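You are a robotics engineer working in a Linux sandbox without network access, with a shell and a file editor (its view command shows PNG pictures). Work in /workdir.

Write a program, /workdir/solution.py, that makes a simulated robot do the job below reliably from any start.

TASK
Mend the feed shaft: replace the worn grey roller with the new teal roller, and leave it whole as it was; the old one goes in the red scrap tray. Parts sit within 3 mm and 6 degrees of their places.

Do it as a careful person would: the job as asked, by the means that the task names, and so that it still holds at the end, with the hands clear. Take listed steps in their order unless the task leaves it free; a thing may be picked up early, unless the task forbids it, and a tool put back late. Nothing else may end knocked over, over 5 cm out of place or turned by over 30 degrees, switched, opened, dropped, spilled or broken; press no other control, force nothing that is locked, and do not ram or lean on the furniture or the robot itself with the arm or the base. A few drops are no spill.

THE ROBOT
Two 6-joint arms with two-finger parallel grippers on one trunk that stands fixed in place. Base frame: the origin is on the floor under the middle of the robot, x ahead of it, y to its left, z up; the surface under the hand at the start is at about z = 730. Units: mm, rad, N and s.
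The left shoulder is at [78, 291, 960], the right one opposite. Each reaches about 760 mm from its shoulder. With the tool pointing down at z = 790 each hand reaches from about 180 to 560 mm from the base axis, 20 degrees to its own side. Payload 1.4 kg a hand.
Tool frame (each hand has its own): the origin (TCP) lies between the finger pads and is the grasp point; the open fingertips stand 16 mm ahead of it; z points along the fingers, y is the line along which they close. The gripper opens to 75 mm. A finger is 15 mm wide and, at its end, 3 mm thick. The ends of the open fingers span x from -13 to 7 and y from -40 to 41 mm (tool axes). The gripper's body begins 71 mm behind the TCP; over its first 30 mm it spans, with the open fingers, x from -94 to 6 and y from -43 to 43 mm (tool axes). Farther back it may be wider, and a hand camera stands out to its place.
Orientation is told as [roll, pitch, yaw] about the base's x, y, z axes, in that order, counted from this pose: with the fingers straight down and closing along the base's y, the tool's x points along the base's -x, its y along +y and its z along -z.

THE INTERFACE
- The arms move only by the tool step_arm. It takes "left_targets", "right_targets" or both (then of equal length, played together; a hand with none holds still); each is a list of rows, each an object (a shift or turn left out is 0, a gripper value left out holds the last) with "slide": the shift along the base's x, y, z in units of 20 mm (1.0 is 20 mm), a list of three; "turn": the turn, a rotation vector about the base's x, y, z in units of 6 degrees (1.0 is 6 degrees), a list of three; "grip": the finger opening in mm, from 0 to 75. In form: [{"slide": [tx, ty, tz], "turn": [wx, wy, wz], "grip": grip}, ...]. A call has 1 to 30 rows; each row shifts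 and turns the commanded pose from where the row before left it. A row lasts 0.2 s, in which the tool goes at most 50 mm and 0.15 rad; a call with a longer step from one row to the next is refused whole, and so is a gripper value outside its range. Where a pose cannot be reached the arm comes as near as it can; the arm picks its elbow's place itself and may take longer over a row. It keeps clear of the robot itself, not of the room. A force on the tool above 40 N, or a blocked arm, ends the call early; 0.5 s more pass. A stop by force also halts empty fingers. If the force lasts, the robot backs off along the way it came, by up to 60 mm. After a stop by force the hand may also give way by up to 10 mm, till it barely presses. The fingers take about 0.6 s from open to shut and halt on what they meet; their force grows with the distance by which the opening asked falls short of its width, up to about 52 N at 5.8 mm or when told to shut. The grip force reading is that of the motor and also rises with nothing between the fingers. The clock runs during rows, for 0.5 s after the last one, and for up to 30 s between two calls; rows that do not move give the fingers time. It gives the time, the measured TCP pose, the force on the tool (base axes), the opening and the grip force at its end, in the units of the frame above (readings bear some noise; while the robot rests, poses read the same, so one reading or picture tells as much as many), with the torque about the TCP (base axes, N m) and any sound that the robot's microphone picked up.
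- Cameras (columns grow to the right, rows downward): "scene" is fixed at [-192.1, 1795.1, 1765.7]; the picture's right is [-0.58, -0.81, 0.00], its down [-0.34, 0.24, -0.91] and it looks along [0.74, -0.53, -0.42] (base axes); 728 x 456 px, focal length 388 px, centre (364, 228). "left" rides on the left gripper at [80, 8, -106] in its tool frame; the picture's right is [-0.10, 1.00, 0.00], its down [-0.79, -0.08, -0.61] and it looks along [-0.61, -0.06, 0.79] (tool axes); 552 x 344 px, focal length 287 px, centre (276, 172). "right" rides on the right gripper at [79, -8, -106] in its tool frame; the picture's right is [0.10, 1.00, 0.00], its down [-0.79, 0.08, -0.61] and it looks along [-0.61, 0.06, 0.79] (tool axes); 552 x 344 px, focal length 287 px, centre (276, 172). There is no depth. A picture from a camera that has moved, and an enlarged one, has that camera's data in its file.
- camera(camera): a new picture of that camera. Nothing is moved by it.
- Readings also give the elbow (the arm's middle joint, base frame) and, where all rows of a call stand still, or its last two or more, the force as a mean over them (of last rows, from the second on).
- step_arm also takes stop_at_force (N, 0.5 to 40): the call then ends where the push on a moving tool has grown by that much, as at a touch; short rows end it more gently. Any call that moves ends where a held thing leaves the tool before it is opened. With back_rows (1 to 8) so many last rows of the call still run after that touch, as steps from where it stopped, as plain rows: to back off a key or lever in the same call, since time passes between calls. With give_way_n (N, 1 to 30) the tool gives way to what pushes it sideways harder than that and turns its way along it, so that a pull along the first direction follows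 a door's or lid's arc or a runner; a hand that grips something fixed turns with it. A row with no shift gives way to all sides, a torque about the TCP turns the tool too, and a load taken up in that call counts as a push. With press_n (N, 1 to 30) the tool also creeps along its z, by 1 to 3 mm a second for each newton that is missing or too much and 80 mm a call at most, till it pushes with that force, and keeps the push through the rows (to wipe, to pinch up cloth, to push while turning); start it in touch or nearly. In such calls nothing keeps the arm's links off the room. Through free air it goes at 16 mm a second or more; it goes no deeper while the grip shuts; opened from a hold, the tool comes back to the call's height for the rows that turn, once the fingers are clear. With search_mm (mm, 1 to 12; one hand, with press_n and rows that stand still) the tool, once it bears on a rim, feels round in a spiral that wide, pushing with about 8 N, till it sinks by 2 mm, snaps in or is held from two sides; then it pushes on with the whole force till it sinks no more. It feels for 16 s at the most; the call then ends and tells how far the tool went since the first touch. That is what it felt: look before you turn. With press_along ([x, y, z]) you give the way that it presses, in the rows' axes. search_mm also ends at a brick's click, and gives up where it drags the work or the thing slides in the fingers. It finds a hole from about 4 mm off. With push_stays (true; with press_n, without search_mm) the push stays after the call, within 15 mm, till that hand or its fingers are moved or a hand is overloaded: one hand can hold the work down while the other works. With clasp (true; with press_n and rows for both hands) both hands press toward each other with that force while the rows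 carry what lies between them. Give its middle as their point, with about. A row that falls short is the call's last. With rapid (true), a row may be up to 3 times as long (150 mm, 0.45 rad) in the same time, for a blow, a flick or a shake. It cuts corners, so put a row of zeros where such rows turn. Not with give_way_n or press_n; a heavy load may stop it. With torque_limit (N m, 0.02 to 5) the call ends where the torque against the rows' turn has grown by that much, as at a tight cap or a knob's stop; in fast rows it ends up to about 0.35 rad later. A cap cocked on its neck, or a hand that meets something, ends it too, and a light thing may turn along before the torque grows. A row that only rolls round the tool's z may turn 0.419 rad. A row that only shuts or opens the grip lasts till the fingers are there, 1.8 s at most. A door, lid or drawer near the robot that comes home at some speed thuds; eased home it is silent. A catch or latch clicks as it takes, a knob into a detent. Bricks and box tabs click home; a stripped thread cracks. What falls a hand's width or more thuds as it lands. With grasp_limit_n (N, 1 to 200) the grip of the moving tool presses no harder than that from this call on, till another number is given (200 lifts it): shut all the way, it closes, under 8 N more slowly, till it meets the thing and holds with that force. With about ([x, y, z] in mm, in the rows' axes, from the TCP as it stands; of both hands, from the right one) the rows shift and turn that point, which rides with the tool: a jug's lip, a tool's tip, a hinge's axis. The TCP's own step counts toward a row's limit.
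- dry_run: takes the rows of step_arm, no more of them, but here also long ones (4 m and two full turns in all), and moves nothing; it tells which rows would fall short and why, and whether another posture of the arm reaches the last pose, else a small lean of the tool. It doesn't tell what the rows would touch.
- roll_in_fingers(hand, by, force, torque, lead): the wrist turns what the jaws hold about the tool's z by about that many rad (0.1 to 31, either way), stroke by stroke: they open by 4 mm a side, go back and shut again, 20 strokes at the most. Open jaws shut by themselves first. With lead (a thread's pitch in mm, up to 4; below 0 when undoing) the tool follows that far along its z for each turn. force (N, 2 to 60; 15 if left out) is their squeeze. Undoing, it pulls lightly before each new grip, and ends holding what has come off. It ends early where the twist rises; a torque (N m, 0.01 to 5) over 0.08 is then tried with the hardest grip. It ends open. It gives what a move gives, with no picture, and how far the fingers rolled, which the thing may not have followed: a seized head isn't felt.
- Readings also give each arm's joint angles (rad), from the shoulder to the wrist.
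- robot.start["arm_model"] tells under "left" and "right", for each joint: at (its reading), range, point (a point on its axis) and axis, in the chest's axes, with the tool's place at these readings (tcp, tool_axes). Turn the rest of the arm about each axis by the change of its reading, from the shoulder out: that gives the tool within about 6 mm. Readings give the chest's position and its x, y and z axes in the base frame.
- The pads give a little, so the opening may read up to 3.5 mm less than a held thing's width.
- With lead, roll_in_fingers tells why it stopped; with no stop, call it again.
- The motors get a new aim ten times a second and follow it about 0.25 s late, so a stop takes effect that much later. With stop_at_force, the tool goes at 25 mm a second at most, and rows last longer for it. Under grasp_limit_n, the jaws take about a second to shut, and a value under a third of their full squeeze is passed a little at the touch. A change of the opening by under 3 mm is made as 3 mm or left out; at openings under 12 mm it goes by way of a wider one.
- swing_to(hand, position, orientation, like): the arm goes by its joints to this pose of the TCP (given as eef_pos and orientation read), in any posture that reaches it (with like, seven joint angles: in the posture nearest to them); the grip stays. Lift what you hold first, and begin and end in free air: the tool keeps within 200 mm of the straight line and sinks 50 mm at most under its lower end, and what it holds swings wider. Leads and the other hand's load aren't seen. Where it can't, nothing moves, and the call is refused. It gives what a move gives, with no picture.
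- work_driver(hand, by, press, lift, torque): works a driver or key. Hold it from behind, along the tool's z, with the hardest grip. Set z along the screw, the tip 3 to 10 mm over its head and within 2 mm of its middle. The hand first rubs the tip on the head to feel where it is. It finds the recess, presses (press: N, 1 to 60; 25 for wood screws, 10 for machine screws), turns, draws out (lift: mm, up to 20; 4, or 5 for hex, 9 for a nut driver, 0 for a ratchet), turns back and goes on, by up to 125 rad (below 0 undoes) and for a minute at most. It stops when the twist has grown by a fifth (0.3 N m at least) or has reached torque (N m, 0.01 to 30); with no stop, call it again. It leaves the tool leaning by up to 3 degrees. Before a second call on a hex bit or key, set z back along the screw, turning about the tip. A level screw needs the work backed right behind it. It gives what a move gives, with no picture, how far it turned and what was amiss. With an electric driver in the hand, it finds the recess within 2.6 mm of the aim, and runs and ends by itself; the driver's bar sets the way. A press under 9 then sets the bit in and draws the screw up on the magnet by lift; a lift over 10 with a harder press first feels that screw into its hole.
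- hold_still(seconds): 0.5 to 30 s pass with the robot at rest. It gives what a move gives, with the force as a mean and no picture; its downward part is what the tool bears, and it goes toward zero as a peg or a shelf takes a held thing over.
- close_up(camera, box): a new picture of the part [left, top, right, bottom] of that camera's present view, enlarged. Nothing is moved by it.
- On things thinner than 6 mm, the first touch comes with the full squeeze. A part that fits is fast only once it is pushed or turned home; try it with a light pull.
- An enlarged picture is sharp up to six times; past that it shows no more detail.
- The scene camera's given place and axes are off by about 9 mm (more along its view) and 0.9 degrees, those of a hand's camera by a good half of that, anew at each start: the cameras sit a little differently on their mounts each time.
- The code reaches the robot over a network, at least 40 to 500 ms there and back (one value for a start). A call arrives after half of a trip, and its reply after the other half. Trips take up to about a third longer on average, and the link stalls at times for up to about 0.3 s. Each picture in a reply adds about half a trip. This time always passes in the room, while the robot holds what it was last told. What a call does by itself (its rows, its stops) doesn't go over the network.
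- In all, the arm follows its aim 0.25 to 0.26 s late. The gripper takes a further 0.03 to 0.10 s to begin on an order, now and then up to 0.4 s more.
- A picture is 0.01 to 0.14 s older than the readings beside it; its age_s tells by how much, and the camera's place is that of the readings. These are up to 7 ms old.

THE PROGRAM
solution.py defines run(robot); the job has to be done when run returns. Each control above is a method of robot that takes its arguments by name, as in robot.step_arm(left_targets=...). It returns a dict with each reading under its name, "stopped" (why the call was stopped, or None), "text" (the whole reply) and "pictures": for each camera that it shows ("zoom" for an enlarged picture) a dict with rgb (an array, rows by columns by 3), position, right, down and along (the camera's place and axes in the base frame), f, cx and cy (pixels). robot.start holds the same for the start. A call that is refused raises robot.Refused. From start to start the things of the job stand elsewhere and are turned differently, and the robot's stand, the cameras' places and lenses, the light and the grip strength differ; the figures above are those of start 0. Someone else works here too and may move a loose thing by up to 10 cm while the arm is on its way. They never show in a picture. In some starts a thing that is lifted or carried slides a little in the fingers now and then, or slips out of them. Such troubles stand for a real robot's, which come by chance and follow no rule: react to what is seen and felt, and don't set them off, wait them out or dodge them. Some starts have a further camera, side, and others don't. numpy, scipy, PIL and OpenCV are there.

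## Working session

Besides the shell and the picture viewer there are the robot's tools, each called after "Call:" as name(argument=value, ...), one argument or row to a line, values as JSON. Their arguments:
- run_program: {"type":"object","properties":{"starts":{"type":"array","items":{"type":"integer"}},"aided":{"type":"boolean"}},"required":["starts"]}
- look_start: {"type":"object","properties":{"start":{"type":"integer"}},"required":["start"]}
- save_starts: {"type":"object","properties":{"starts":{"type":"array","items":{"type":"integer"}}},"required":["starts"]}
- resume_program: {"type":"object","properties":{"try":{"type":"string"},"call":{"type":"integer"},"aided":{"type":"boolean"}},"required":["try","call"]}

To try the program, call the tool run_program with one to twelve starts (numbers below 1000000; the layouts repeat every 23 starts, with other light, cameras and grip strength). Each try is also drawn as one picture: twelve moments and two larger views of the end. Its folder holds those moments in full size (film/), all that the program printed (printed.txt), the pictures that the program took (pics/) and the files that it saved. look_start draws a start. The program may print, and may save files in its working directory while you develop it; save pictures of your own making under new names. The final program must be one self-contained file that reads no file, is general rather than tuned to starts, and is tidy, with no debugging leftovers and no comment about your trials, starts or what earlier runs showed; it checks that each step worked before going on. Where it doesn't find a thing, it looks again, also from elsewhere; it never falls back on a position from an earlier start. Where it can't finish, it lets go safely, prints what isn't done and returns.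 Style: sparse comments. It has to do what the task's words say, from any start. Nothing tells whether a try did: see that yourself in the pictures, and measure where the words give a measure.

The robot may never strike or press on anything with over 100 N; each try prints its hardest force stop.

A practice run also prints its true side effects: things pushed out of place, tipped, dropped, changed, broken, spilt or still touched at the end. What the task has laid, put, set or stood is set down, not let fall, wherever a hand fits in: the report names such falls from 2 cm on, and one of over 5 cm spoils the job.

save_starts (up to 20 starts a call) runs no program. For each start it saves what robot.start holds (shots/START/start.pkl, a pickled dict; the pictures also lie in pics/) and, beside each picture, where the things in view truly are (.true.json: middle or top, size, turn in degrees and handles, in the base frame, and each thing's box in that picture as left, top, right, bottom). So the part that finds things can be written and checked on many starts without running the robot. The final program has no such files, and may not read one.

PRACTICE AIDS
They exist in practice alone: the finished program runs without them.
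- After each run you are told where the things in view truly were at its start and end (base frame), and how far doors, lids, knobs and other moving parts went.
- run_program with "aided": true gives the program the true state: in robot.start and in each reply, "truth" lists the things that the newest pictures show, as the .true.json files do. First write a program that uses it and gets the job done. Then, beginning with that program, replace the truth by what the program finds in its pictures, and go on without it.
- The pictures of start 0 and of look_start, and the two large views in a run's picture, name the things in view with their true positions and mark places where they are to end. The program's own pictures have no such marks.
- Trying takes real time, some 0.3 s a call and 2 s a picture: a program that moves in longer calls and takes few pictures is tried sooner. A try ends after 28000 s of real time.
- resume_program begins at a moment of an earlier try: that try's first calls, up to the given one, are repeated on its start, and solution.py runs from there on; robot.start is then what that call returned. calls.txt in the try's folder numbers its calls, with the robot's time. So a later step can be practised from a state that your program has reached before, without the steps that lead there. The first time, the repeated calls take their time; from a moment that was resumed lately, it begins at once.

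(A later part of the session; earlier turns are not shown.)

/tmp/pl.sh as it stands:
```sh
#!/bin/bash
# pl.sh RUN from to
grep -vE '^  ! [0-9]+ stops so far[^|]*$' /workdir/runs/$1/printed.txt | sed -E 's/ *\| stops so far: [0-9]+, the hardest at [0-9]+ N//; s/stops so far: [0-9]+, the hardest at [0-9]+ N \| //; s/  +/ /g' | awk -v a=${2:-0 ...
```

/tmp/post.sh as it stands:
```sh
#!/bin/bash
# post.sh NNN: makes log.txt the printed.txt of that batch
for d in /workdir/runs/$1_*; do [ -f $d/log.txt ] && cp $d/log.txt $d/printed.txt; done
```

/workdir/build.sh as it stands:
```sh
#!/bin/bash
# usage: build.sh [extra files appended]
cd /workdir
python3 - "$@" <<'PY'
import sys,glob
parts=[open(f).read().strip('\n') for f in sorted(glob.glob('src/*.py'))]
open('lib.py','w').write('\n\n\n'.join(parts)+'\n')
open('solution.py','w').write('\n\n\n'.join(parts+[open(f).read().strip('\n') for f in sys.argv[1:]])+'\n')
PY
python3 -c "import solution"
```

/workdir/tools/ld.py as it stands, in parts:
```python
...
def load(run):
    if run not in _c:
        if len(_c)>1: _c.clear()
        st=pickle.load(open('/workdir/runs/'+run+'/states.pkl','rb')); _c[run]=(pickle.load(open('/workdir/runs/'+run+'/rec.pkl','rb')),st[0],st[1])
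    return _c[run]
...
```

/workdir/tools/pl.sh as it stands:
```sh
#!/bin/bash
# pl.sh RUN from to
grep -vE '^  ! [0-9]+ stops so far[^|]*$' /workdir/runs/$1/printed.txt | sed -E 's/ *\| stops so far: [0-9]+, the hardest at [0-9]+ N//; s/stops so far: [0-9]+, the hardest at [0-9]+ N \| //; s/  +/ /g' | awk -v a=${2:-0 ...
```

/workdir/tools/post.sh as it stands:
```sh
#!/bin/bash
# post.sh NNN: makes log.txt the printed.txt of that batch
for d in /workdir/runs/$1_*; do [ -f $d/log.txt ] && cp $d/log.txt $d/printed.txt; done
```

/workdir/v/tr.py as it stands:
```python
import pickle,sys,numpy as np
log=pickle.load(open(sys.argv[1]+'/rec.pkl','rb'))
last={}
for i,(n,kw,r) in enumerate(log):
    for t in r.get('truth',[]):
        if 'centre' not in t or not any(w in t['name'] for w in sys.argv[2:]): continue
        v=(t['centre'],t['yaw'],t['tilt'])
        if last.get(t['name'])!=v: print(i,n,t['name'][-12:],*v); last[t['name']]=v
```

Call:
run_program(
  starts=[66,67,80,81,83,85,86,87,90,93,96,98],
  aided=true,
)

```text
start 66: the program ran to its end; ended at 572 s after 347 calls; force stops 0; side effects: none; picture: runs/057_start66/film.png
truly, at the start (base frame, mm): feed shaft stand middle [436.0, 214.0, 792.0], turned -95.0 degrees; new teal roller middle [545.0, -151.0, 754.0], turned -41.0 degrees; shaft spacer middle [436.0, 214.0, 798.0], turned -95.0 degrees; feed roller middle [436.0, 214.0, 819.0], turned -95.0 degrees; drive gear middle [436.0, 214.0, 839.0], turned -95.0 degrees; retaining cap middle [436.0, 214.0, 854.0], turned -95.0 degrees; worn grey roller middle [440.0, 214.0, 775.0], turned -95.0 degrees; scrap top [412.0, 361.0, 734.0], turned -86.0 degrees; red scrap tray middle [412.0, 361.0, 746.0], turned -86.0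 degrees; roller board middle [460.0, -125.0, 734.0], turned -78.0 degrees
truly, at the end (base frame, mm): feed shaft stand middle [436.0, 214.0, 792.0], turned -95.0 degrees; bronze bush middle [436.0, 214.0, 755.0], turned -96.0 degrees; new teal roller middle [441.0, 214.0, 775.0], turned -95.0 degrees; shaft spacer middle [436.0, 214.0, 798.0], turned -87.0 degrees; feed roller middle [436.0, 214.0, 819.0], turned -93.0 degrees; drive gear middle [437.0, 214.0, 839.0], turned -96.0 degrees; retaining cap middle [436.0, 214.0, 854.0], turned -96.0 degrees; worn grey roller middle [414.0, 362.0, 749.0], turned -68.0 degrees; scrap top [414.0, 361.0, 734.0], turned -87.0 degrees; red scrap tray middle [414.0, 361.0, 746.0], turned -87.0 degrees; roller board middle [460.0, -125.0, 734.0], turned -78.0 degrees
[347] undone [] setbacks 0

start 67: the program ran to its end; ended at 591 s after 353 calls; force stops 0; side effects: none; picture: runs/057_start67/film.png
truly, at the start (base frame, mm): feed shaft stand middle [486.0, 103.0, 792.0], turned -87.0 degrees; new teal roller middle [397.0, -107.0, 754.0], turned 5.0 degrees; shaft spacer middle [486.0, 103.0, 798.0], turned -87.0 degrees; feed roller middle [486.0, 103.0, 819.0], turned -87.0 degrees; drive gear middle [486.0, 103.0, 839.0], turned -87.0 degrees; retaining cap middle [486.0, 103.0, 854.0], turned -87.0 degrees; worn grey roller middle [489.0, 103.0, 775.0], turned -87.0 degrees; scrap top [431.0, 275.0, 734.0], turned -111.0 degrees; red scrap tray middle [431.0, 275.0, 746.0], turned -111.0 degrees; roller board middle [405.0, -180.0, 734.0], turned -98.0 degrees; feed shaft leaflet middle [680.0, -51.0, 863.0], turned -100.0 degrees
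truly, at the end (base frame, mm): feed shaft stand middle [486.0, 103.0, 792.0], turned -87.0 degrees; bronze bush middle [486.0, 103.0, 755.0], turned -87.0 degrees; new teal roller middle [489.0, 103.0, 775.0], turned -91.0 degrees; shaft spacer middle [486.0, 103.0, 798.0], turned 39.0 degrees; feed roller middle [486.0, 103.0, 819.0], turned -89.0 degrees; drive gear middle [486.0, 103.0, 839.0], turned -87.0 degrees; retaining cap middle [486.0, 103.0, 854.0], turned -86.0 degrees; worn grey roller middle [435.0, 278.0, 749.0], turned -69.0 degrees; scrap top [433.0, 275.0, 734.0], turned -111.0 degrees; red scrap tray middle [433.0, 275.0, 746.0], turned -111.0 degrees; roller board middle [405.0, -180.0, 734.0], turned -98.0 degrees
Setback: the spacer slipped out of the left hand
[353] undone [] setbacks 1

start 80: the program ran to its end; ended at 618 s after 353 calls; force stops 0; side effects: none; picture: runs/057_start80/film.png
truly, at the start (base frame, mm): feed shaft stand middle [464.0, 1.0, 792.0], turned -98.0 degrees; new teal roller middle [399.0, -255.0, 754.0], turned -8.0 degrees; shaft spacer middle [464.0, 1.0, 798.0], turned -98.0 degrees; feed roller middle [464.0, 1.0, 819.0], turned -98.0 degrees; drive gear middle [464.0, 1.0, 839.0], turned -98.0 degrees; retaining cap middle [464.0, 1.0, 854.0], turned -98.0 degrees; worn grey roller middle [467.0, 0.0, 775.0], turned -98.0 degrees; scrap top [396.0, 152.0, 734.0], turned -112.0 degrees; roller board middle [383.0, -231.0, 734.0], turned -76.0 degrees; red scrap tray middle [396.0, 152.0, 746.0], turned -112.0 degrees; feed shaft leaflet middle [670.0, -49.0, 863.0], turned -83.0 degrees
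truly, at the end (base frame, mm): feed shaft stand middle [464.0, 1.0, 792.0], turned -98.0 degrees; new teal roller middle [468.0, 0.0, 775.0], turned -100.0 degrees; shaft spacer middle [464.0, 1.0, 798.0], turned -92.0 degrees; feed roller middle [464.0, 1.0, 819.0], turned -98.0 degrees; drive gear middle [464.0, 1.0, 839.0], turned -98.0 degrees; retaining cap middle [464.0, 1.0, 854.0], turned -93.0 degrees; worn grey roller middle [401.0, 154.0, 749.0], turned -91.0 degrees; scrap top [397.0, 152.0, 734.0], turned -112.0 degrees; roller board middle [383.0, -231.0, 734.0], turned -76.0 degrees; red scrap tray middle [397.0, 152.0, 746.0], turned -112.0 degrees
[353] undone [] setbacks 0

start 81: the program ran to its end; ended at 635 s after 387 calls; force stops 0; side effects: none; picture: runs/057_start81/film.png
truly, at the start (base frame, mm): feed shaft stand middle [472.0, -76.0, 792.0], turned -124.0 degrees; new teal roller middle [545.0, -277.0, 752.0], turned -154.0 degrees; feed roller middle [472.0, -76.0, 819.0], turned -124.0 degrees; drive gear middle [472.0, -76.0, 839.0], turned -124.0 degrees; retaining cap middle [472.0, -76.0, 854.0], turned -124.0 degrees; worn grey roller middle [475.0, -78.0, 775.0], turned -124.0 degrees; scrap top [465.0, 127.0, 734.0], turned -94.0 degrees; roller board middle [447.0, -287.0, 734.0], turned -63.0 degrees; red scrap tray middle [465.0, 127.0, 746.0], turned -94.0 degrees
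truly, at the end (base frame, mm): feed shaft stand middle [472.0, -77.0, 792.0], turned -124.0 degrees; bronze bush middle [472.0, -77.0, 755.0], turned -123.0 degrees; new teal roller middle [475.0, -79.0, 775.0], turned -125.0 degrees; shaft spacer middle [472.0, -77.0, 798.0], turned -125.0 degrees; feed roller middle [472.0, -77.0, 819.0], turned -125.0 degrees; drive gear middle [472.0, -77.0, 839.0], turned -125.0 degrees; retaining cap middle [472.0, -77.0, 854.0], turned -124.0 degrees; worn grey roller middle [469.0, 126.0, 749.0], turned -90.0 degrees; scrap top [467.0, 126.0, 734.0], turned -94.0 degrees; roller board middle [447.0, -287.0, 734.0], turned -63.0 degrees; red scrap tray middle [467.0, 126.0, 746.0], turned -94.0 degrees
[387] undone [] setbacks 0

start 83: the program ran to its end; ended at 557 s after 331 calls; force stops 0; side effects: none; picture: runs/057_start83/film.png
truly, at the start (base frame, mm): feed shaft stand middle [473.0, 148.0, 792.0], turned -91.0 degrees; new teal roller middle [398.0, -24.0, 754.0], turned 161.0 degrees; shaft spacer middle [473.0, 148.0, 798.0], turned -91.0 degrees; feed roller middle [473.0, 148.0, 819.0], turned -91.0 degrees; drive gear middle [473.0, 148.0, 839.0], turned -91.0 degrees; retaining cap middle [473.0, 148.0, 854.0], turned -91.0 degrees; worn grey roller middle [476.0, 148.0, 775.0], turned -91.0 degrees; scrap top [422.0, 336.0, 734.0], turned -95.0 degrees; red scrap tray middle [422.0, 336.0, 746.0], turned -95.0 degrees; roller board middle [380.0, -96.0, 734.0], turned -73.0 degrees; feed shaft leaflet middle [665.0, 167.0, 863.0], turned -95.0 degrees
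truly, at the end (base frame, mm): feed shaft stand middle [473.0, 149.0, 792.0], turned -91.0 degrees; bronze bush middle [473.0, 148.0, 755.0], turned -90.0 degrees; new teal roller middle [477.0, 149.0, 775.0], turned -90.0 degrees; shaft spacer middle [473.0, 149.0, 798.0], turned -90.0 degrees; feed roller middle [473.0, 149.0, 819.0], turned -91.0 degrees; drive gear middle [473.0, 149.0, 839.0], turned -90.0 degrees; retaining cap middle [473.0, 149.0, 854.0], turned -92.0 degrees; worn grey roller middle [420.0, 339.0, 749.0], turned -60.0 degrees; scrap top [424.0, 336.0, 734.0], turned -95.0 degrees; red scrap tray middle [424.0, 336.0, 746.0], turned -95.0 degrees; roller board middle [381.0, -96.0, 734.0], turned -73.0 degrees
[331] undone [] setbacks 0

start 85: the program ran to its end; ended at 567 s after 352 calls; force stops 0; side effects: none; picture: runs/057_start85/film.png
truly, at the start (base frame, mm): feed shaft stand middle [472.0, -8.0, 792.0], turned -82.0 degrees; new teal roller middle [430.0, -259.0, 754.0], turned 179.0 degrees; shaft spacer middle [472.0, -8.0, 798.0], turned -82.0 degrees; feed roller middle [472.0, -8.0, 819.0], turned -82.0 degrees; drive gear middle [472.0, -8.0, 839.0], turned -82.0 degrees; retaining cap middle [472.0, -8.0, 854.0], turned -82.0 degrees; worn grey roller middle [476.0, -8.0, 775.0], turned -82.0 degrees; scrap top [457.0, 166.0, 734.0], turned -78.0 degrees; red scrap tray middle [457.0, 166.0, 746.0], turned -78.0 degrees; roller board middle [508.0, -277.0, 734.0], turned -78.0 degrees
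truly, at the end (base frame, mm): feed shaft stand middle [472.0, -8.0, 792.0], turned -81.0 degrees; bronze bush middle [473.0, -8.0, 755.0], turned -82.0 degrees; new teal roller middle [476.0, -7.0, 775.0], turned -81.0 degrees; shaft spacer middle [472.0, -8.0, 798.0], turned -80.0 degrees; feed roller middle [473.0, -8.0, 819.0], turned -81.0 degrees; drive gear middle [473.0, -8.0, 839.0], turned -82.0 degrees; retaining cap middle [472.0, -8.0, 854.0], turned -79.0 degrees; worn grey roller middle [456.0, 168.0, 749.0], turned -19.0 degrees; scrap top [458.0, 166.0, 734.0], turned -78.0 degrees; roller board middle [508.0, -277.0, 734.0], turned -78.0 degrees; red scrap tray middle [458.0, 166.0, 746.0], turned -78.0 degrees
[352] undone [] setbacks 0

start 86: the program ran to its end; ended at 601 s after 367 calls; force stops 0; side effects: none; picture: runs/057_start86/film.png
truly, at the start (base frame, mm): feed shaft stand middle [478.0, 63.0, 792.0], turned -108.0 degrees; new teal roller middle [393.0, -240.0, 754.0], turned -47.0 degrees; shaft spacer middle [478.0, 63.0, 798.0], turned -108.0 degrees; feed roller middle [478.0, 63.0, 819.0], turned -108.0 degrees; drive gear middle [478.0, 63.0, 839.0], turned -108.0 degrees; retaining cap middle [478.0, 63.0, 854.0], turned -108.0 degrees; worn grey roller middle [481.0, 62.0, 775.0], turned -108.0 degrees; scrap top [479.0, 259.0, 734.0], turned -87.0 degrees; roller board middle [408.0, -147.0, 734.0], turned -96.0 degrees; red scrap tray middle [479.0, 259.0, 746.0], turned -87.0 degrees
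truly, at the end (base frame, mm): feed shaft stand middle [478.0, 63.0, 792.0], turned -108.0 degrees; bronze bush middle [478.0, 63.0, 755.0], turned -108.0 degrees; new teal roller middle [482.0, 62.0, 775.0], turned -109.0 degrees; shaft spacer middle [479.0, 63.0, 798.0], turned -117.0 degrees; feed roller middle [478.0, 63.0, 819.0], turned -108.0 degrees; drive gear middle [478.0, 63.0, 839.0], turned -109.0 degrees; retaining cap middle [478.0, 63.0, 854.0], turned -110.0 degrees; worn grey roller middle [479.0, 262.0, 749.0], turned -76.0 degrees; scrap top [480.0, 259.0, 734.0], turned -87.0 degrees; red scrap tray middle [480.0, 259.0, 746.0], turned -87.0 degrees; roller board middle [408.0, -147.0, 734.0], turned -96.0 degrees
[367] undone [] setbacks 0

start 87: the program ran to its end; ended at 530 s after 341 calls; force stops 0; side effects: none; picture: runs/057_start87/film.png
truly, at the start (base frame, mm): feed shaft stand middle [434.0, 35.0, 792.0], turned -86.0 degrees; new teal roller middle [400.0, -174.0, 754.0], turned -173.0 degrees; shaft spacer middle [434.0, 35.0, 798.0], turned -86.0 degrees; feed roller middle [434.0, 35.0, 819.0], turned -86.0 degrees; drive gear middle [434.0, 35.0, 839.0], turned -86.0 degrees; retaining cap middle [434.0, 35.0, 854.0], turned -86.0 degrees; worn grey roller middle [438.0, 36.0, 775.0], turned -86.0 degrees; scrap top [613.0, 128.0, 734.0], turned -145.0 degrees; roller board middle [336.0, -149.0, 734.0], turned -148.0 degrees; feed shaft leaflet middle [615.0, -269.0, 863.0], turned -130.0 degrees; red scrap tray middle [613.0, 128.0, 746.0], turned -145.0 degrees
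truly, at the end (base frame, mm): feed shaft stand middle [435.0, 36.0, 792.0], turned -86.0 degrees; bronze bush middle [435.0, 36.0, 755.0], turned -86.0 degrees; new teal roller middle [438.0, 36.0, 775.0], turned -86.0 degrees; shaft spacer middle [435.0, 36.0, 798.0], turned -83.0 degrees; feed roller middle [435.0, 36.0, 819.0], turned -83.0 degrees; drive gear middle [435.0, 35.0, 839.0], turned -85.0 degrees; retaining cap middle [435.0, 36.0, 854.0], turned -86.0 degrees; worn grey roller middle [622.0, 132.0, 749.0], turned -83.0 degrees; scrap top [615.0, 128.0, 734.0], turned -145.0 degrees; roller board middle [336.0, -150.0, 734.0], turned -148.0 degrees; feed shaft leaflet middle [615.0, -269.0, 863.0], turned -130.0 degrees
[341] undone [] setbacks 0

start 90: the program ran to its end; ended at 809 s after 470 calls; force stops 0; side effects: none; picture: runs/057_start90/film.png
truly, at the start (base frame, mm): feed shaft stand middle [486.0, 103.0, 792.0], turned -87.0 degrees; new teal roller middle [397.0, -107.0, 754.0], turned 5.0 degrees; drive gear middle [486.0, 103.0, 839.0], turned -87.0 degrees; retaining cap middle [486.0, 103.0, 854.0], turned -87.0 degrees; worn grey roller middle [489.0, 103.0, 775.0], turned -87.0 degrees; scrap top [431.0, 275.0, 734.0], turned -111.0 degrees; red scrap tray middle [431.0, 275.0, 746.0], turned -111.0 degrees; roller board middle [405.0, -180.0, 734.0], turned -98.0 degrees; feed shaft leaflet middle [680.0, -51.0, 863.0], turned -100.0 degrees
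truly, at the end (base frame, mm): feed shaft stand middle [486.0, 103.0, 792.0], turned -87.0 degrees; bronze bush middle [486.0, 103.0, 755.0], turned -86.0 degrees; new teal roller middle [490.0, 103.0, 775.0], turned -85.0 degrees; shaft spacer middle [486.0, 103.0, 798.0], turned -86.0 degrees; feed roller middle [486.0, 103.0, 819.0], turned 138.0 degrees; drive gear middle [485.0, 103.0, 839.0], turned -89.0 degrees; retaining cap middle [486.0, 103.0, 854.0], turned -66.0 degrees; worn grey roller middle [435.0, 278.0, 749.0], turned -69.0 degrees; scrap top [432.0, 275.0, 734.0], turned -111.0 degrees; roller board middle [405.0, -180.0, 734.0], turned -97.0 degrees; red scrap tray middle [432.0, 275.0, 746.0], turned -111.0 degrees
Setback: the cap slipped out of the left hand
Setback: the feed roller slipped out of the left hand
Setback: the gear isn't where it was
[470] undone [] setbacks 3

start 93: the program ran to its end; ended at 809 s after 419 calls; force stops 0; side effects: none; picture: runs/057_start93/film.png
truly, at the start (base frame, mm): feed shaft stand middle [480.0, 20.0, 792.0], turned -81.0 degrees; new teal roller middle [491.0, -262.0, 754.0], turned -4.0 degrees; shaft spacer middle [480.0, 20.0, 798.0], turned -81.0 degrees; feed roller middle [480.0, 20.0, 819.0], turned -81.0 degrees; drive gear middle [480.0, 20.0, 839.0], turned -81.0 degrees; retaining cap middle [480.0, 20.0, 854.0], turned -81.0 degrees; worn grey roller middle [484.0, 20.0, 775.0], turned -81.0 degrees; scrap top [521.0, 194.0, 734.0], turned -125.0 degrees; red scrap tray middle [521.0, 194.0, 746.0], turned -125.0 degrees; roller board middle [546.0, -271.0, 734.0], turned -97.0 degrees
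truly, at the end (base frame, mm): feed shaft stand middle [481.0, 20.0, 792.0], turned -81.0 degrees; bronze bush middle [481.0, 20.0, 755.0], turned -81.0 degrees; new teal roller middle [485.0, 20.0, 775.0], turned -83.0 degrees; shaft spacer middle [481.0, 20.0, 798.0], turned -81.0 degrees; feed roller middle [482.0, 20.0, 819.0], turned -79.0 degrees; drive gear middle [481.0, 20.0, 839.0], turned -81.0 degrees; retaining cap middle [481.0, 20.0, 854.0], turned -82.0 degrees; worn grey roller middle [525.0, 195.0, 749.0], turned -80.0 degrees; scrap top [522.0, 194.0, 734.0], turned -125.0 degrees; red scrap tray middle [522.0, 194.0, 746.0], turned -125.0 degrees; roller board middle [546.0, -271.0, 734.0], turned -97.0 degrees
[419] undone [] setbacks 0

start 96: the program ran to its end; ended at 709 s after 406 calls; force stops 0; side effects: none; picture: runs/057_start96/film.png
truly, at the start (base frame, mm): feed shaft stand middle [465.0, 207.0, 792.0], turned -98.0 degrees; new teal roller middle [440.0, -126.0, 754.0], turned -48.0 degrees; shaft spacer middle [465.0, 207.0, 798.0], turned -98.0 degrees; feed roller middle [465.0, 207.0, 819.0], turned -98.0 degrees; drive gear middle [465.0, 207.0, 839.0], turned -98.0 degrees; retaining cap middle [465.0, 207.0, 854.0], turned -98.0 degrees; worn grey roller middle [468.0, 207.0, 775.0], turned -98.0 degrees; scrap top [491.0, 363.0, 734.0], turned -97.0 degrees; roller board middle [459.0, -33.0, 734.0], turned -91.0 degrees; red scrap tray middle [491.0, 363.0, 746.0], turned -97.0 degrees; feed shaft leaflet middle [716.0, 229.0, 863.0], turned -90.0 degrees
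truly, at the end (base frame, mm): feed shaft stand middle [465.0, 207.0, 792.0], turned -98.0 degrees; new teal roller middle [469.0, 207.0, 775.0], turned -97.0 degrees; shaft spacer middle [465.0, 208.0, 798.0], turned -99.0 degrees; feed roller middle [465.0, 208.0, 819.0], turned -99.0 degrees; drive gear middle [465.0, 208.0, 839.0], turned -98.0 degrees; retaining cap middle [465.0, 207.0, 854.0], turned -7.0 degrees; worn grey roller middle [493.0, 369.0, 749.0], turned -59.0 degrees; scrap top [492.0, 363.0, 734.0], turned -97.0 degrees; red scrap tray middle [492.0, 363.0, 746.0], turned -97.0 degrees; roller board middle [459.0, -33.0, 734.0], turned -91.0 degrees
Setback: the cap slipped out of the left hand
[406] undone [] setbacks 1

start 98: the program ran to its end; ended at 524 s after 344 calls; force stops 0; side effects: none; picture: runs/057_start98/film.png
truly, at the start (base frame, mm): feed shaft stand middle [513.0, 86.0, 792.0], turned -44.0 degrees; new teal roller middle [388.0, -211.0, 754.0], turned -142.0 degrees; shaft spacer middle [513.0, 86.0, 798.0], turned -44.0 degrees; feed roller middle [513.0, 86.0, 819.0], turned -44.0 degrees; drive gear middle [513.0, 86.0, 839.0], turned -44.0 degrees; retaining cap middle [513.0, 86.0, 854.0], turned -44.0 degrees; worn grey roller middle [515.0, 89.0, 775.0], turned -44.0 degrees; scrap top [440.0, 284.0, 734.0], turned -126.0 degrees; red scrap tray middle [440.0, 284.0, 746.0], turned -126.0 degrees; roller board middle [426.0, -188.0, 734.0], turned -72.0 degrees
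truly, at the end (base frame, mm): feed shaft stand middle [513.0, 87.0, 792.0], turned -43.0 degrees; bronze bush middle [513.0, 88.0, 755.0], turned -43.0 degrees; new teal roller middle [516.0, 90.0, 775.0], turned -44.0 degrees; shaft spacer middle [513.0, 87.0, 798.0], turned -40.0 degrees; feed roller middle [513.0, 87.0, 819.0], turned -40.0 degrees; drive gear middle [513.0, 87.0, 839.0], turned -42.0 degrees; retaining cap middle [513.0, 87.0, 855.0], turned -42.0 degrees; worn grey roller middle [440.0, 290.0, 749.0], turned -3.0 degrees; scrap top [442.0, 284.0, 734.0], turned -126.0 degrees; red scrap tray middle [442.0, 284.0, 746.0], turned -126.0 degrees; roller board middle [426.0, -188.0, 734.0], turned -72.0 degrees
[344] undone [] setbacks 0
```

```bash
cd /workdir; /tmp/post.sh 057; for d in runs/057_*; do echo $d $(grep -h "key_turn" $d/printed.txt | sed -E 's/ +key_turn /:/'); done; grep -n -B6 -A12 "gear isn't where" runs/057_start90/printed.txt | cut -c1-150
```

```text
runs/057_start66 [89]:0.0 [266]:0.0
runs/057_start67 [97]:0.0 [267]:0.0
runs/057_start80 [92]:2.0 [268]:0.0
runs/057_start81 [97]:0.0 [292]:0.0
runs/057_start83 [92]:1.0 [246]:2.0
runs/057_start85 [97]:2.0 [269]:0.0
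runs/057_start86 [95]:0.0 [278]:0.0
runs/057_start87 [94]:0.0 [259]:1.0
runs/057_start90 [111]:0.0 [331]:-173.0 [341]:2.0
runs/057_start93 [97]:0.0 [281]:0.0
runs/057_start96 [101]:0.0 [278]:0.0
runs/057_start98 [95]:0.0 [251]:1.0
126-[311]    sight_stand   q [0.76] F [-4. -3. -0.] gap 75.1
127-[311]    flat_turn 3.4
128-[314]    sight_stand   q [0.87] F [-5.  1. -1.] gap 42.7
129-[314]    flat_turn 0.9
130-[314] pick L gear G(yaw -225 pitch 30)
131-[317]    sight False None q [0.75] F [-2.  1.  0.] gap 53.7
132:Setback: the gear isn't where it was
133-[317] recover
134-[326]    seated False  q [0.32 0.9  0.78]
135-[326]    find_stand  <[485.9  85.5 731.7] tilt [-0.1  0.1] yaw -180> [439.38 259.52 734.  ] 3 q [0.32 0.9  0.78]
136-[326] find gear
137-[331]    key_turn -173.0
138-[331]    inspect True <[418.3   5.9 732.5] tilt [-0.  0.] yaw -173> q [0.3  0.35 0.56]
139-[331] true_up
140-[334]    sight_stand   q [0.8] F [-5. -3. -2.] gap 75.1
141-[334]    flat_turn 2.8
142-[337]    sight_stand   q [0.88] F [ 1. -1.  1.] gap 74.5
143-[337]    flat_turn 0.9
144-[337] pick L gear G(yaw -225 pitch 30)
```

```bash
cd /workdir; grep -E "^\[[0-9]+\] [a-z]|threaded|Setback|^  !" runs/057_start93/printed.txt | sed -E 's/ q \[.*//' | cut -c1-90 | tr '\n' ';' | cut -c1-3000
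```

```text
[36] find teal;[40] take_off cap;[40] reach_for cap;  ! 64 heard: pop ;[69] set_down L <[438.2 -75.  730. ] tilt [-0.  0.] yaw -165>;  ! 73 stopped in row 2 ( [];  ! 74 stopped in row 4 ( [];  ! 75 stopped in row 7 ( [];[78] take_off gear;[78] reach_for gear;[89] set_down L <[411.1  94.5 730. ] tilt [ 0. -0.] yaw -175>;  ! 93 stopped in row 8 ( [];[97] take_off feed;[97] reach_for feed;[108] set_down L <[382.4 -33.4 730. ] tilt [ 0. -0.] yaw -176>;  ! 112 stopped in row 8 ( [];[115] take_off spacer;[115] reach_for spacer;[126] set_down L <[496.3 -89.5 730. ] tilt [-0.  0.] yaw -172>;  ! 130 stopped in row 5 ( [];  ! 131 stopped in row 2 ( [];  ! 132 stopped in row 5 ( [];[137] take_off grey;[137] reach_for grey;[148] scrap L;  ! 153 stopped in row 20  [];[157] pick R teal G(yaw 90 pitch 36);[167] set_down R <[ 427.  -144.4  730. ] tilt [0. 0.] yaw -117>;  ! 171 stopped in row 9 ( [];[174] pick L teal G(yaw 90 pitch 36);[184] put_on L;  ! 204 the left tool went since the first touch: [0.0, 0.0, -6.9] | stopped in row 3 (lef;[204]    threaded True ;[210] pick L spacer G(yaw -230 pitch 30);[224] put_on L;[238]    threaded True ;[242] pick L feed G(yaw -230 pitch 30);[252] put_on L;  ! 268 the left tool went since the first touch: [-0.2, 0.6, -46.5] | stopped in row 3 (l;[268]    threaded True ;[271] true_up;[277] pick L gear G(yaw -225 pitch 30);[287] put_on L;[302]    threaded True ;[305] pick L cap G(yaw -230 pitch 30);[319] put_on L;[340]    threaded True ;[340] push_cap L <[464.   26.6 869. ] tilt [ 21.8 -18.8] z-0.86 yaw -40> 24;[356] press_on_top;[362] push_cap L <[470.3  21.1 881.2] tilt [12.3 -8.3] z-0.97 yaw -34> 36;[380] press_by_sides;[380] reach_for cap;[390] push_cap L <[462.7  29.7 866.7] tilt [ 21.5 -19. ] z-0.87 yaw -42> 24;  ! 393 heard: snap ;[398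] check;[398] true_up;[419] undone [] setbacks 0;[419] cpu 32 MB 316;
```

```bash
cd /workdir; /tmp/pl.sh 057_start93 319 398 | cut -c1-140; cat > /tmp/t4.py <<'EOF'
exec(open('/tmp/ld.py').read())
run,a,b=sys.argv[1],int(sys.argv[2]),int(sys.argv[3])
log=load(run)[0]
for n in range(a,b):
    nm,k,r=log[n]
    if nm=='step_arm':
        t=[(x['name'][-3:],x.get('centre') or x.get('middle'),x.get('tilt')) for x in r.get('truth',[]) if 'cap' in x['name']]
        print(n,np.round(r['left_eef_pos'],1),np.round(r['left_ft_force']),r['left_finger_gap'],t,r.get('heard',''))
EOF
python3 /tmp/t4.py 057_start93 336 396; cat /tmp/tr.py
```

```text
[319] see_load <[ 2.8 -3.8 19.6] tilt [-18.5 22.1] z-0.86 yaw 130> q [1. 0.99] F [-1. -1. -2.] gap 15.6
[319] put_on L
[323] sight_stand q [0.84] F [-1. 1. 1.] gap 74.5
[323] watch True q [0.84] F [-1. 1. 1.] gap 74.5
[325] see_load <[ 3.3 -3.7 19.7] tilt [-18.5 22.1] z-0.86 yaw 130> q [0.99 1. ] F [ 1. -1. 1.] gap 15.6
[328] gauge <[ 0.9 0.1 130. ] tilt [ 0.1 -0.1] yaw -0> q [0.76 0.81 0.66] F [-0. 0. -0.] gap 15.6
[332] gauge <[ 1. -0.9 128.2] tilt [ 0.1 -0.1] yaw -0> q [0.77 0.79 0.52] F [0. 0. 1.] gap 15.6
[338] ease_on <[ 1.2 -0.1 119.1] tilt [-0.2 0.3] yaw -0> q [] F [-4. 3. 0.] gap 15.6
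[340] gauge <[ 0.2 0.2 117.5] tilt [-0.2 0.3] yaw -0> q [0.77 0.85 0.77] F [-4. 3. 0.] gap 15.6
[340] threaded True q [0.77 0.85 0.77] F [-4. 3. 0.] gap 15.6
[340] push_cap L <[464. 26.6 869. ] tilt [ 21.8 -18.8] z-0.86 yaw -40> 24
[356] sight_stand q [0.76] F [ 2. -3. -0.] gap 35.7
[356] seated True q [0.86 0.75 0.78]
[356] press_on_top
[360] sight_stand q [0.79] F [-4. 3. 0.] gap 0.0
[362] push_cap L <[470.3 21.1 881.2] tilt [12.3 -8.3] z-0.97 yaw -34> 36
[380] press_by_sides
[380] reach_for cap
[383] sight_stand q [0.77] F [-0. -0. 3.] gap 36.7
[390] close_on q [] F [ 1. -1. 2.] gap 16.0
[390] push_cap L <[462.7 29.7 866.7] tilt [ 21.5 -19. ] z-0.87 yaw -42> 24
 ! 393 heard: snap 
[398] sight_stand q [0.77] F [ 3. -2. -0.] gap 36.0
[398] seated True q [0.78 0.76 0.79]
[398] check
[398] true_up
336 [478.1  17.2 877.7] [-2.  1.  5.] 15.6 [('cap', [482.0, 19.0, 859.0], 0)] 
337 [477.5  16.8 877.3] [ 1. -0.  7.] 15.6 [('cap', [481.0, 20.0, 859.0], 0)] 
338 [477.3  16.3 874.2] [-4.  3.  0.] 15.6 [('cap', [481.0, 20.0, 855.0], 1)] 
341 [477.   17.1 872.5] [-4.  3.  8.] 15.6 [('cap', [481.0, 20.0, 855.0], 1)] 
342 [476.4  16.9 871.6] [-5.  4. 12.] 15.6 [('cap', [481.0, 20.0, 855.0], 0)] 
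343 [476.2  17.6 870.2] [-2.  2. 19.] 15.6 [('cap', [481.0, 20.0, 855.0], 0)] 
344 [476.   18.3 869.1] [-6.  4. 23.] 15.6 [('cap', [481.0, 20.0, 855.0], 0)] 
345 [474.5  19.9 865. ] [-4.  2. 26.] 15.6 [('cap', [481.0, 20.0, 855.0], 0)] 
346 [472.9  20.6 861.6] [-4.  3. 25.] 15.6 [('cap', [481.0, 20.0, 855.0], 0)] 
347 [476.   16.3 869.9] [-7.  5. 20.] 15.6 [('cap', [481.0, 20.0, 855.0], 1)] 
348 [477.3  18.9 870.1] [-3.  1. 20.] 15.6 [('cap', [481.0, 20.0, 855.0], 0)] 
349 [475.9  17.4 870.4] [-0.  2. 17.] 15.6 [('cap', [481.0, 20.0, 855.0], 0)] 
350 [475.3  16.2 870. ] [-5.  5. 18.] 15.6 [('cap', [481.0, 20.0, 855.0], 1)] 
351 [476.1  16.4 870.2] [-6.  4. 17.] 15.6 [('cap', [481.0, 20.0, 855.0], 1)] 
352 [477.7  16.7 873.5] [-2.  1.  3.] 15.6 [('cap', [481.0, 20.0, 855.0], 1)] 
353 [478.2  17.8 874.7] [-4.  4. -0.] 15.6 [('cap', [481.0, 20.0, 856.0], 1)] 
354 [478.1  16.6 874.1] [ 1. -1.  1.] 35.7 [('cap', [481.0, 20.0, 855.0], 0)] 
355 [441.7  48.8 878.2] [ 2. -3. -0.] 35.7 [('cap', [481.0, 20.0, 855.0], 0)] 
357 [441.7  48.9 878.2] [ 2. -2. -0.] 35.7 [('cap', [481.0, 20.0, 855.0], 0)] 
358 [463.1  29.3 907.6] [-5.  3. -1.] 35.7 [('cap', [481.0, 20.0, 855.0], 0)] 
359 [462.6  28.5 907.6] [-4.  3.  0.] 0.0 [('cap', [481.0, 20.0, 855.0], 0)] 
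361 [483.4  11.3 894.7] [-7.  5. -1.] 0.0 [('cap', [481.0, 20.0, 855.0], 0)] 
362 [481.6  12.7 885.9] [-1.  1.  0.] 0.0 [('cap', [481.0, 20.0, 855.0], 0)] 
363 [480.7  12.8 880.8] [ 3. -3.  8.] 0.0 [('cap', [481.0, 20.0, 855.0], 0)] 
364 [481.2  13.1 879.7] [ 1. -0. 12.] 0.0 [('cap', [481.0, 20.0, 855.0], 1)] 
365 [480.   12.6 878.4] [ 1. -0. 18.] 0.0 [('cap', [481.0, 20.0, 855.0], 1)] 
366 [478.8  13.9 876.1] [-1.  1. 21.] 0.0 [('cap', [480.0, 20.0, 854.0], 10)] 
367 [478.2  13.9 875. ] [-3.  2. 24.] 0.0 [('cap', [480.0, 20.0, 854.0], 10)] 
368 [477.   14.8 873. ] [ 0.  1. 28.] 0.0 [('cap', [480.0, 20.0, 854.0], 10)] 
369 [476.   14.8 868.2] [-3.  2. 27.] 0.0 [('cap', [480.0, 20.0, 854.0], 10)] 
370 [475.6  14.8 867.1] [ 0. -0. 32.] 0.0 [('cap', [480.0, 20.0, 854.0], 10)] 
371 [475.9  15.3 866.4] [-2.  1. 35.] 0.0 [('cap', [480.0, 20.0, 854.0], 10)] 
372 [479.5  13.4 877.2] [-6.  2. 14.] 0.0 [('cap', [480.0, 20.0, 854.0], 10)] 
373 [480.3  15.1 877.5] [ 2. -3. 16.] 0.0 [('cap', [480.0, 20.0, 854.0], 10)] 
374 [479.   13.7 877.8] [ 3. -1. 15.] 0.0 [('cap', [480.0, 20.0, 854.0], 10)] 
375 [478.3  12.  877.5] [-4.  3. 11.] 0.0 [('cap', [480.0, 20.0, 854.0], 11)] 
376 [479.8  13.9 877.3] [-5.  3. 12.] 0.0 [('cap', [480.0, 20.0, 854.0], 10)] 
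377 [480.2  14.  879.4] [-4.  2.  2.] 0.0 [('cap', [480.0, 20.0, 854.0], 11)] 
378 [480.7  13.6 880.6] [-2.  2.  0.] 0.0 [('cap', [480.0, 20.0, 854.0], 9)] 
379 [483.2  11.3 907.1] [-5.  3. -2.] 0.0 [('cap', [480.0, 20.0, 854.0], 9)] 
380 [482.1  11.1 905.3] [-4.  2. -1.] 74.8 [('cap', [480.0, 20.0, 854.0], 9)] 
381 [482.2  11.2 905.4] [-1.  0.  0.] 36.7 [('cap', [480.0, 20.0, 854.0], 9)] 
382 [441.5  50.8 873.5] [-0. -0.  3.] 36.7 [('cap', [480.0, 20.0, 854.0], 9)] 
384 [469.6  27.  869.9] [-4.  3.  0.] 36.7 [('cap', [480.0, 20.0, 854.0], 9)] 
385 [477.6  19.6 870.6] [-3.  2. -1.] 36.7 [('cap', [480.0, 20.0, 854.0], 9)] 
386 [465.6  27.6 868.1] [ 4. -3. -0.] 36.7 [('cap', [480.0, 20.0, 854.0], 9)] 
387 [475.9  17.6 871. ] [-4.  3. -1.] 36.7 [('cap', [480.0, 20.0, 854.0], 9)] 
388 [467.8  27.6 868.8] [ 4. -3. -0.] 36.7 [('cap', [480.0, 20.0, 854.0], 9)] 
389 [475.7  19.6 871.1] [-4.  2.  0.] 36.7 [('cap', [480.0, 20.0, 854.0], 9)] 
390 [475.3  18.7 871.4] [ 1. -1.  2.] 16.0 [('cap', [481.0, 20.0, 854.0], 5)] 
391 [475.4  19.9 870.1] [ 3. -1.  8.] 15.6 [('cap', [481.0, 20.0, 854.0], 5)] 
392 [475.4  20.3 869. ] [-3. -0. 10.] 15.6 [('cap', [481.0, 20.0, 854.0], 5)] 
393 [474.9  20.8 867.9] [-2.  0. 18.] 15.6 [('cap', [481.0, 20.0, 854.0], 4)] snap
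394 [476.   20.1 870.8] [-2.  2.  1.] 15.6 [('cap', [481.0, 20.0, 854.0], 4)] 
395 [476.2  20.2 871.7] [ 0.  0. -2.] 16.0 [('cap', [481.0, 20.0, 854.0], 4)] 
import pickle,sys,numpy as np
run,a,b=sys.argv[1],int(sys.argv[2]),int(sys.argv[3]); names=sys.argv[4:]
log=pickle.load(open('/workdir/runs/'+run+'/rec.pkl','rb'))
for i in range(a,b+1):
    n,kw,r=log[i]
    T=[t for t in r.get('truth',[]) if any(k in t['name'] for k in names)]
    o={k:v for k,v in kw.items() if 'targets' not in k}
    print(i,n[:5],'%.1f'%r.get('time_s',0),str(o)[:60],' || '.join('%s %s'%(t['name'][:9],{k:v for k,v in t.items() if k in('centre','yaw','tilt','top','lean','tipped')}) for t in T))
```

```bash
cd /workdir; cat > /tmp/t5.py <<'EOF'
import pickle,glob,sys,os
for pat in sys.argv[1:]:
  for d in sorted(glob.glob('/workdir/runs/%s_*'%pat)):
    if not os.path.exists(d+'/rec.pkl'): continue
    log=pickle.load(open(d+'/rec.pkl','rb')); last={}
    for n,k,r in log:
        for t in r.get('truth',[]): last[t['name']]=t
    txt=open(d+'/printed.txt').read()
    print(d[-12:],[(k.split()[-1 if 'roller' not in k else -2][:4],t.get('tilt')) for k,t in last.items() if any(w in k for w in ('cap','gear','teal','feed roller','spacer'))],'top' if 'press_on_top' in txt else '','sides' if 'press_by_sides' in txt else '')
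EOF
python3 /tmp/t5.py 057 056 055
```

```text
/057_start66 [('teal', 0), ('spac', 0), ('feed', 0), ('gear', 0), ('cap', 0)]  
/057_start67 [('teal', 0), ('spac', 180), ('feed', 0), ('gear', 0), ('cap', 0)]  
/057_start80 [('teal', 0), ('spac', 0), ('feed', 0), ('gear', 0), ('cap', 0)]  
/057_start81 [('teal', 0), ('feed', 0), ('gear', 0), ('cap', 0), ('spac', 0)]  
/057_start83 [('teal', 0), ('spac', 0), ('feed', 0), ('gear', 0), ('cap', 0)]  
/057_start85 [('teal', 0), ('spac', 0), ('feed', 0), ('gear', 0), ('cap', 0)]  
/057_start86 [('teal', 0), ('spac', 0), ('feed', 0), ('gear', 0), ('cap', 0)]  
/057_start87 [('teal', 0), ('spac', 0), ('feed', 0), ('gear', 0), ('cap', 0)]  
/057_start90 [('teal', 0), ('gear', 0), ('cap', 0), ('spac', 0), ('feed', 0)]  
/057_start93 [('teal', 0), ('spac', 0), ('feed', 0), ('gear', 0), ('cap', 0)] top sides
/057_start96 [('teal', 0), ('spac', 0), ('feed', 0), ('gear', 0), ('cap', 0)]  
/057_start98 [('teal', 0), ('spac', 0), ('feed', 0), ('gear', 0), ('cap', 0)]  
056_start101 [('teal', 0), ('spac', 0), ('feed', 0), ('gear', 0), ('cap', 0), ('lid', None)]  
056_start160 [('teal', 0), ('spac', 0), ('feed', 0), ('gear', 0), ('cap', 0)]  
056_start206 [('teal', 0), ('spac', 0), ('feed', 0), ('gear', 0), ('cap', 0)]  
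/056_start45 [('teal', 180), ('spac', 0), ('feed', 0), ('gear', 0), ('cap', 0)]  
/056_start68 [('teal', 0), ('spac', 0), ('feed', 0), ('gear', 0), ('cap', 0)]  
/056_start82 [('teal', 0), ('spac', 0), ('feed', 0), ('gear', 0), ('cap', 0)]  
/056_start84 [('teal', 0), ('spac', 0), ('feed', 0), ('gear', 0), ('cap', 0)]  
/056_start88 [('teal', 0), ('spac', 0), ('feed', 0), ('gear', 0), ('cap', 0)]  
/056_start89 [('teal', 0), ('spac', 0), ('feed', 0), ('gear', 0), ('cap', 0)]  
/056_start92 [('teal', 0), ('spac', 0), ('feed', 0), ('gear', 0), ('cap', 0)]  
/056_start94 [('teal', 0), ('spac', 0), ('feed', 0), ('gear', 0), ('cap', 0)]  
/056_start95 [('teal', 0), ('feed', 0), ('gear', 0), ('cap', 0), ('spac', 0)]  
055_start104 [('teal', 0), ('spac', 0), ('feed', 0), ('gear', 0), ('cap', 0)]  
055_start114 [('teal', 180), ('spac', 0), ('feed', 0), ('gear', 0), ('cap', 0)]  
055_start137 [('teal', 180), ('spac', 0), ('feed', 0), ('gear', 0), ('cap', 0)]  
055_start160 [('teal', 180), ('spac', 0), ('feed', 0), ('gear', 0), ('cap', 0)]  
055_start183 [('teal', 180), ('spac', 0), ('feed', 0), ('gear', 0), ('cap', 0)]  
/055_start20 [('teal', 0), ('spac', 0), ('feed', 0), ('gear', 0), ('cap', 0)]  
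/055_start22 [('teal', 180), ('spac', 0), ('feed', 0), ('gear', 0), ('cap', 0)]  
/055_start45 [('teal', 180), ('spac', 0), ('feed', 0), ('gear', 0), ('cap', 0)]  
/055_start68 [('teal', 0), ('spac', 0), ('feed', 0), ('gear', 0), ('cap', 0)]  
/055_start69 [('teal', 0), ('spac', 0), ('feed', 0), ('gear', 0), ('cap', 0)]  
/055_start91 [('teal', 180), ('spac', 0), ('feed', 0), ('gear', 0), ('cap', 0)]  
/055_start97 [('teal', 0), ('spac', 0), ('feed', 0), ('gear', 0), ('cap', 0)]  
```

```bash
cd /workdir; ./build.sh; awk 'length>120' solution.py; wc -l solution.py; python3 - <<'EOF'
import ast,re,collections
src=open('/workdir/solution.py').read(); t=ast.parse(src)
names=collections.Counter(re.findall(r'[A-Za-z_]\w*',src))
defs=[n.name for n in ast.walk(t) if isinstance(n,(ast.FunctionDef,ast.ClassDef))]
defs+=[x.id for n in t.body if isinstance(n,ast.Assign) for tg in n.targets for x in ast.walk(tg) if isinstance(x,ast.Name)]
defs+=[a.asname or a.name for n in t.body if isinstance(n,(ast.Import,ast.ImportFrom)) for a in n.names]
defs+=[n.attr for n in ast.walk(t) if isinstance(n,ast.Attribute) and isinstance(n.ctx,ast.Store)]
print('unused',[d for d in defs if names[d]<2])
for f in [n for n in ast.walk(t) if isinstance(n,ast.FunctionDef)]:
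    st={x.id for x in ast.walk(f) if isinstance(x,ast.Name) and isinstance(x.ctx,ast.Store)}|{a.arg for a in f.args.args}
    ld={x.id for x in ast.walk(f) if isinstance(x,ast.Name) and isinstance(x.ctx,ast.Load)}
    u=[x for x in st-ld if not x.startswith('_') and x!='self']
    if u: print(f.name,u)
print([l.strip() for l in src.split('\n') if 'print(' in l or 'open(' in l or 'truth' in l])
EOF
cp solution.py /tmp/solution_058.py; rm -rf /tmp/src_058; cp -r src /tmp/src_058
```

```text
2073 solution.py
unused ['run', '__call__', '__mul__', '__add__', '__sub__', '__post_init__']
['print("Setback:", trouble)', 'print("Setback:", trouble)', 'print("Not done: " + "; ".join(undone) if undone else "Done: the shaft is mended and the worn roller scrapped.")']
```

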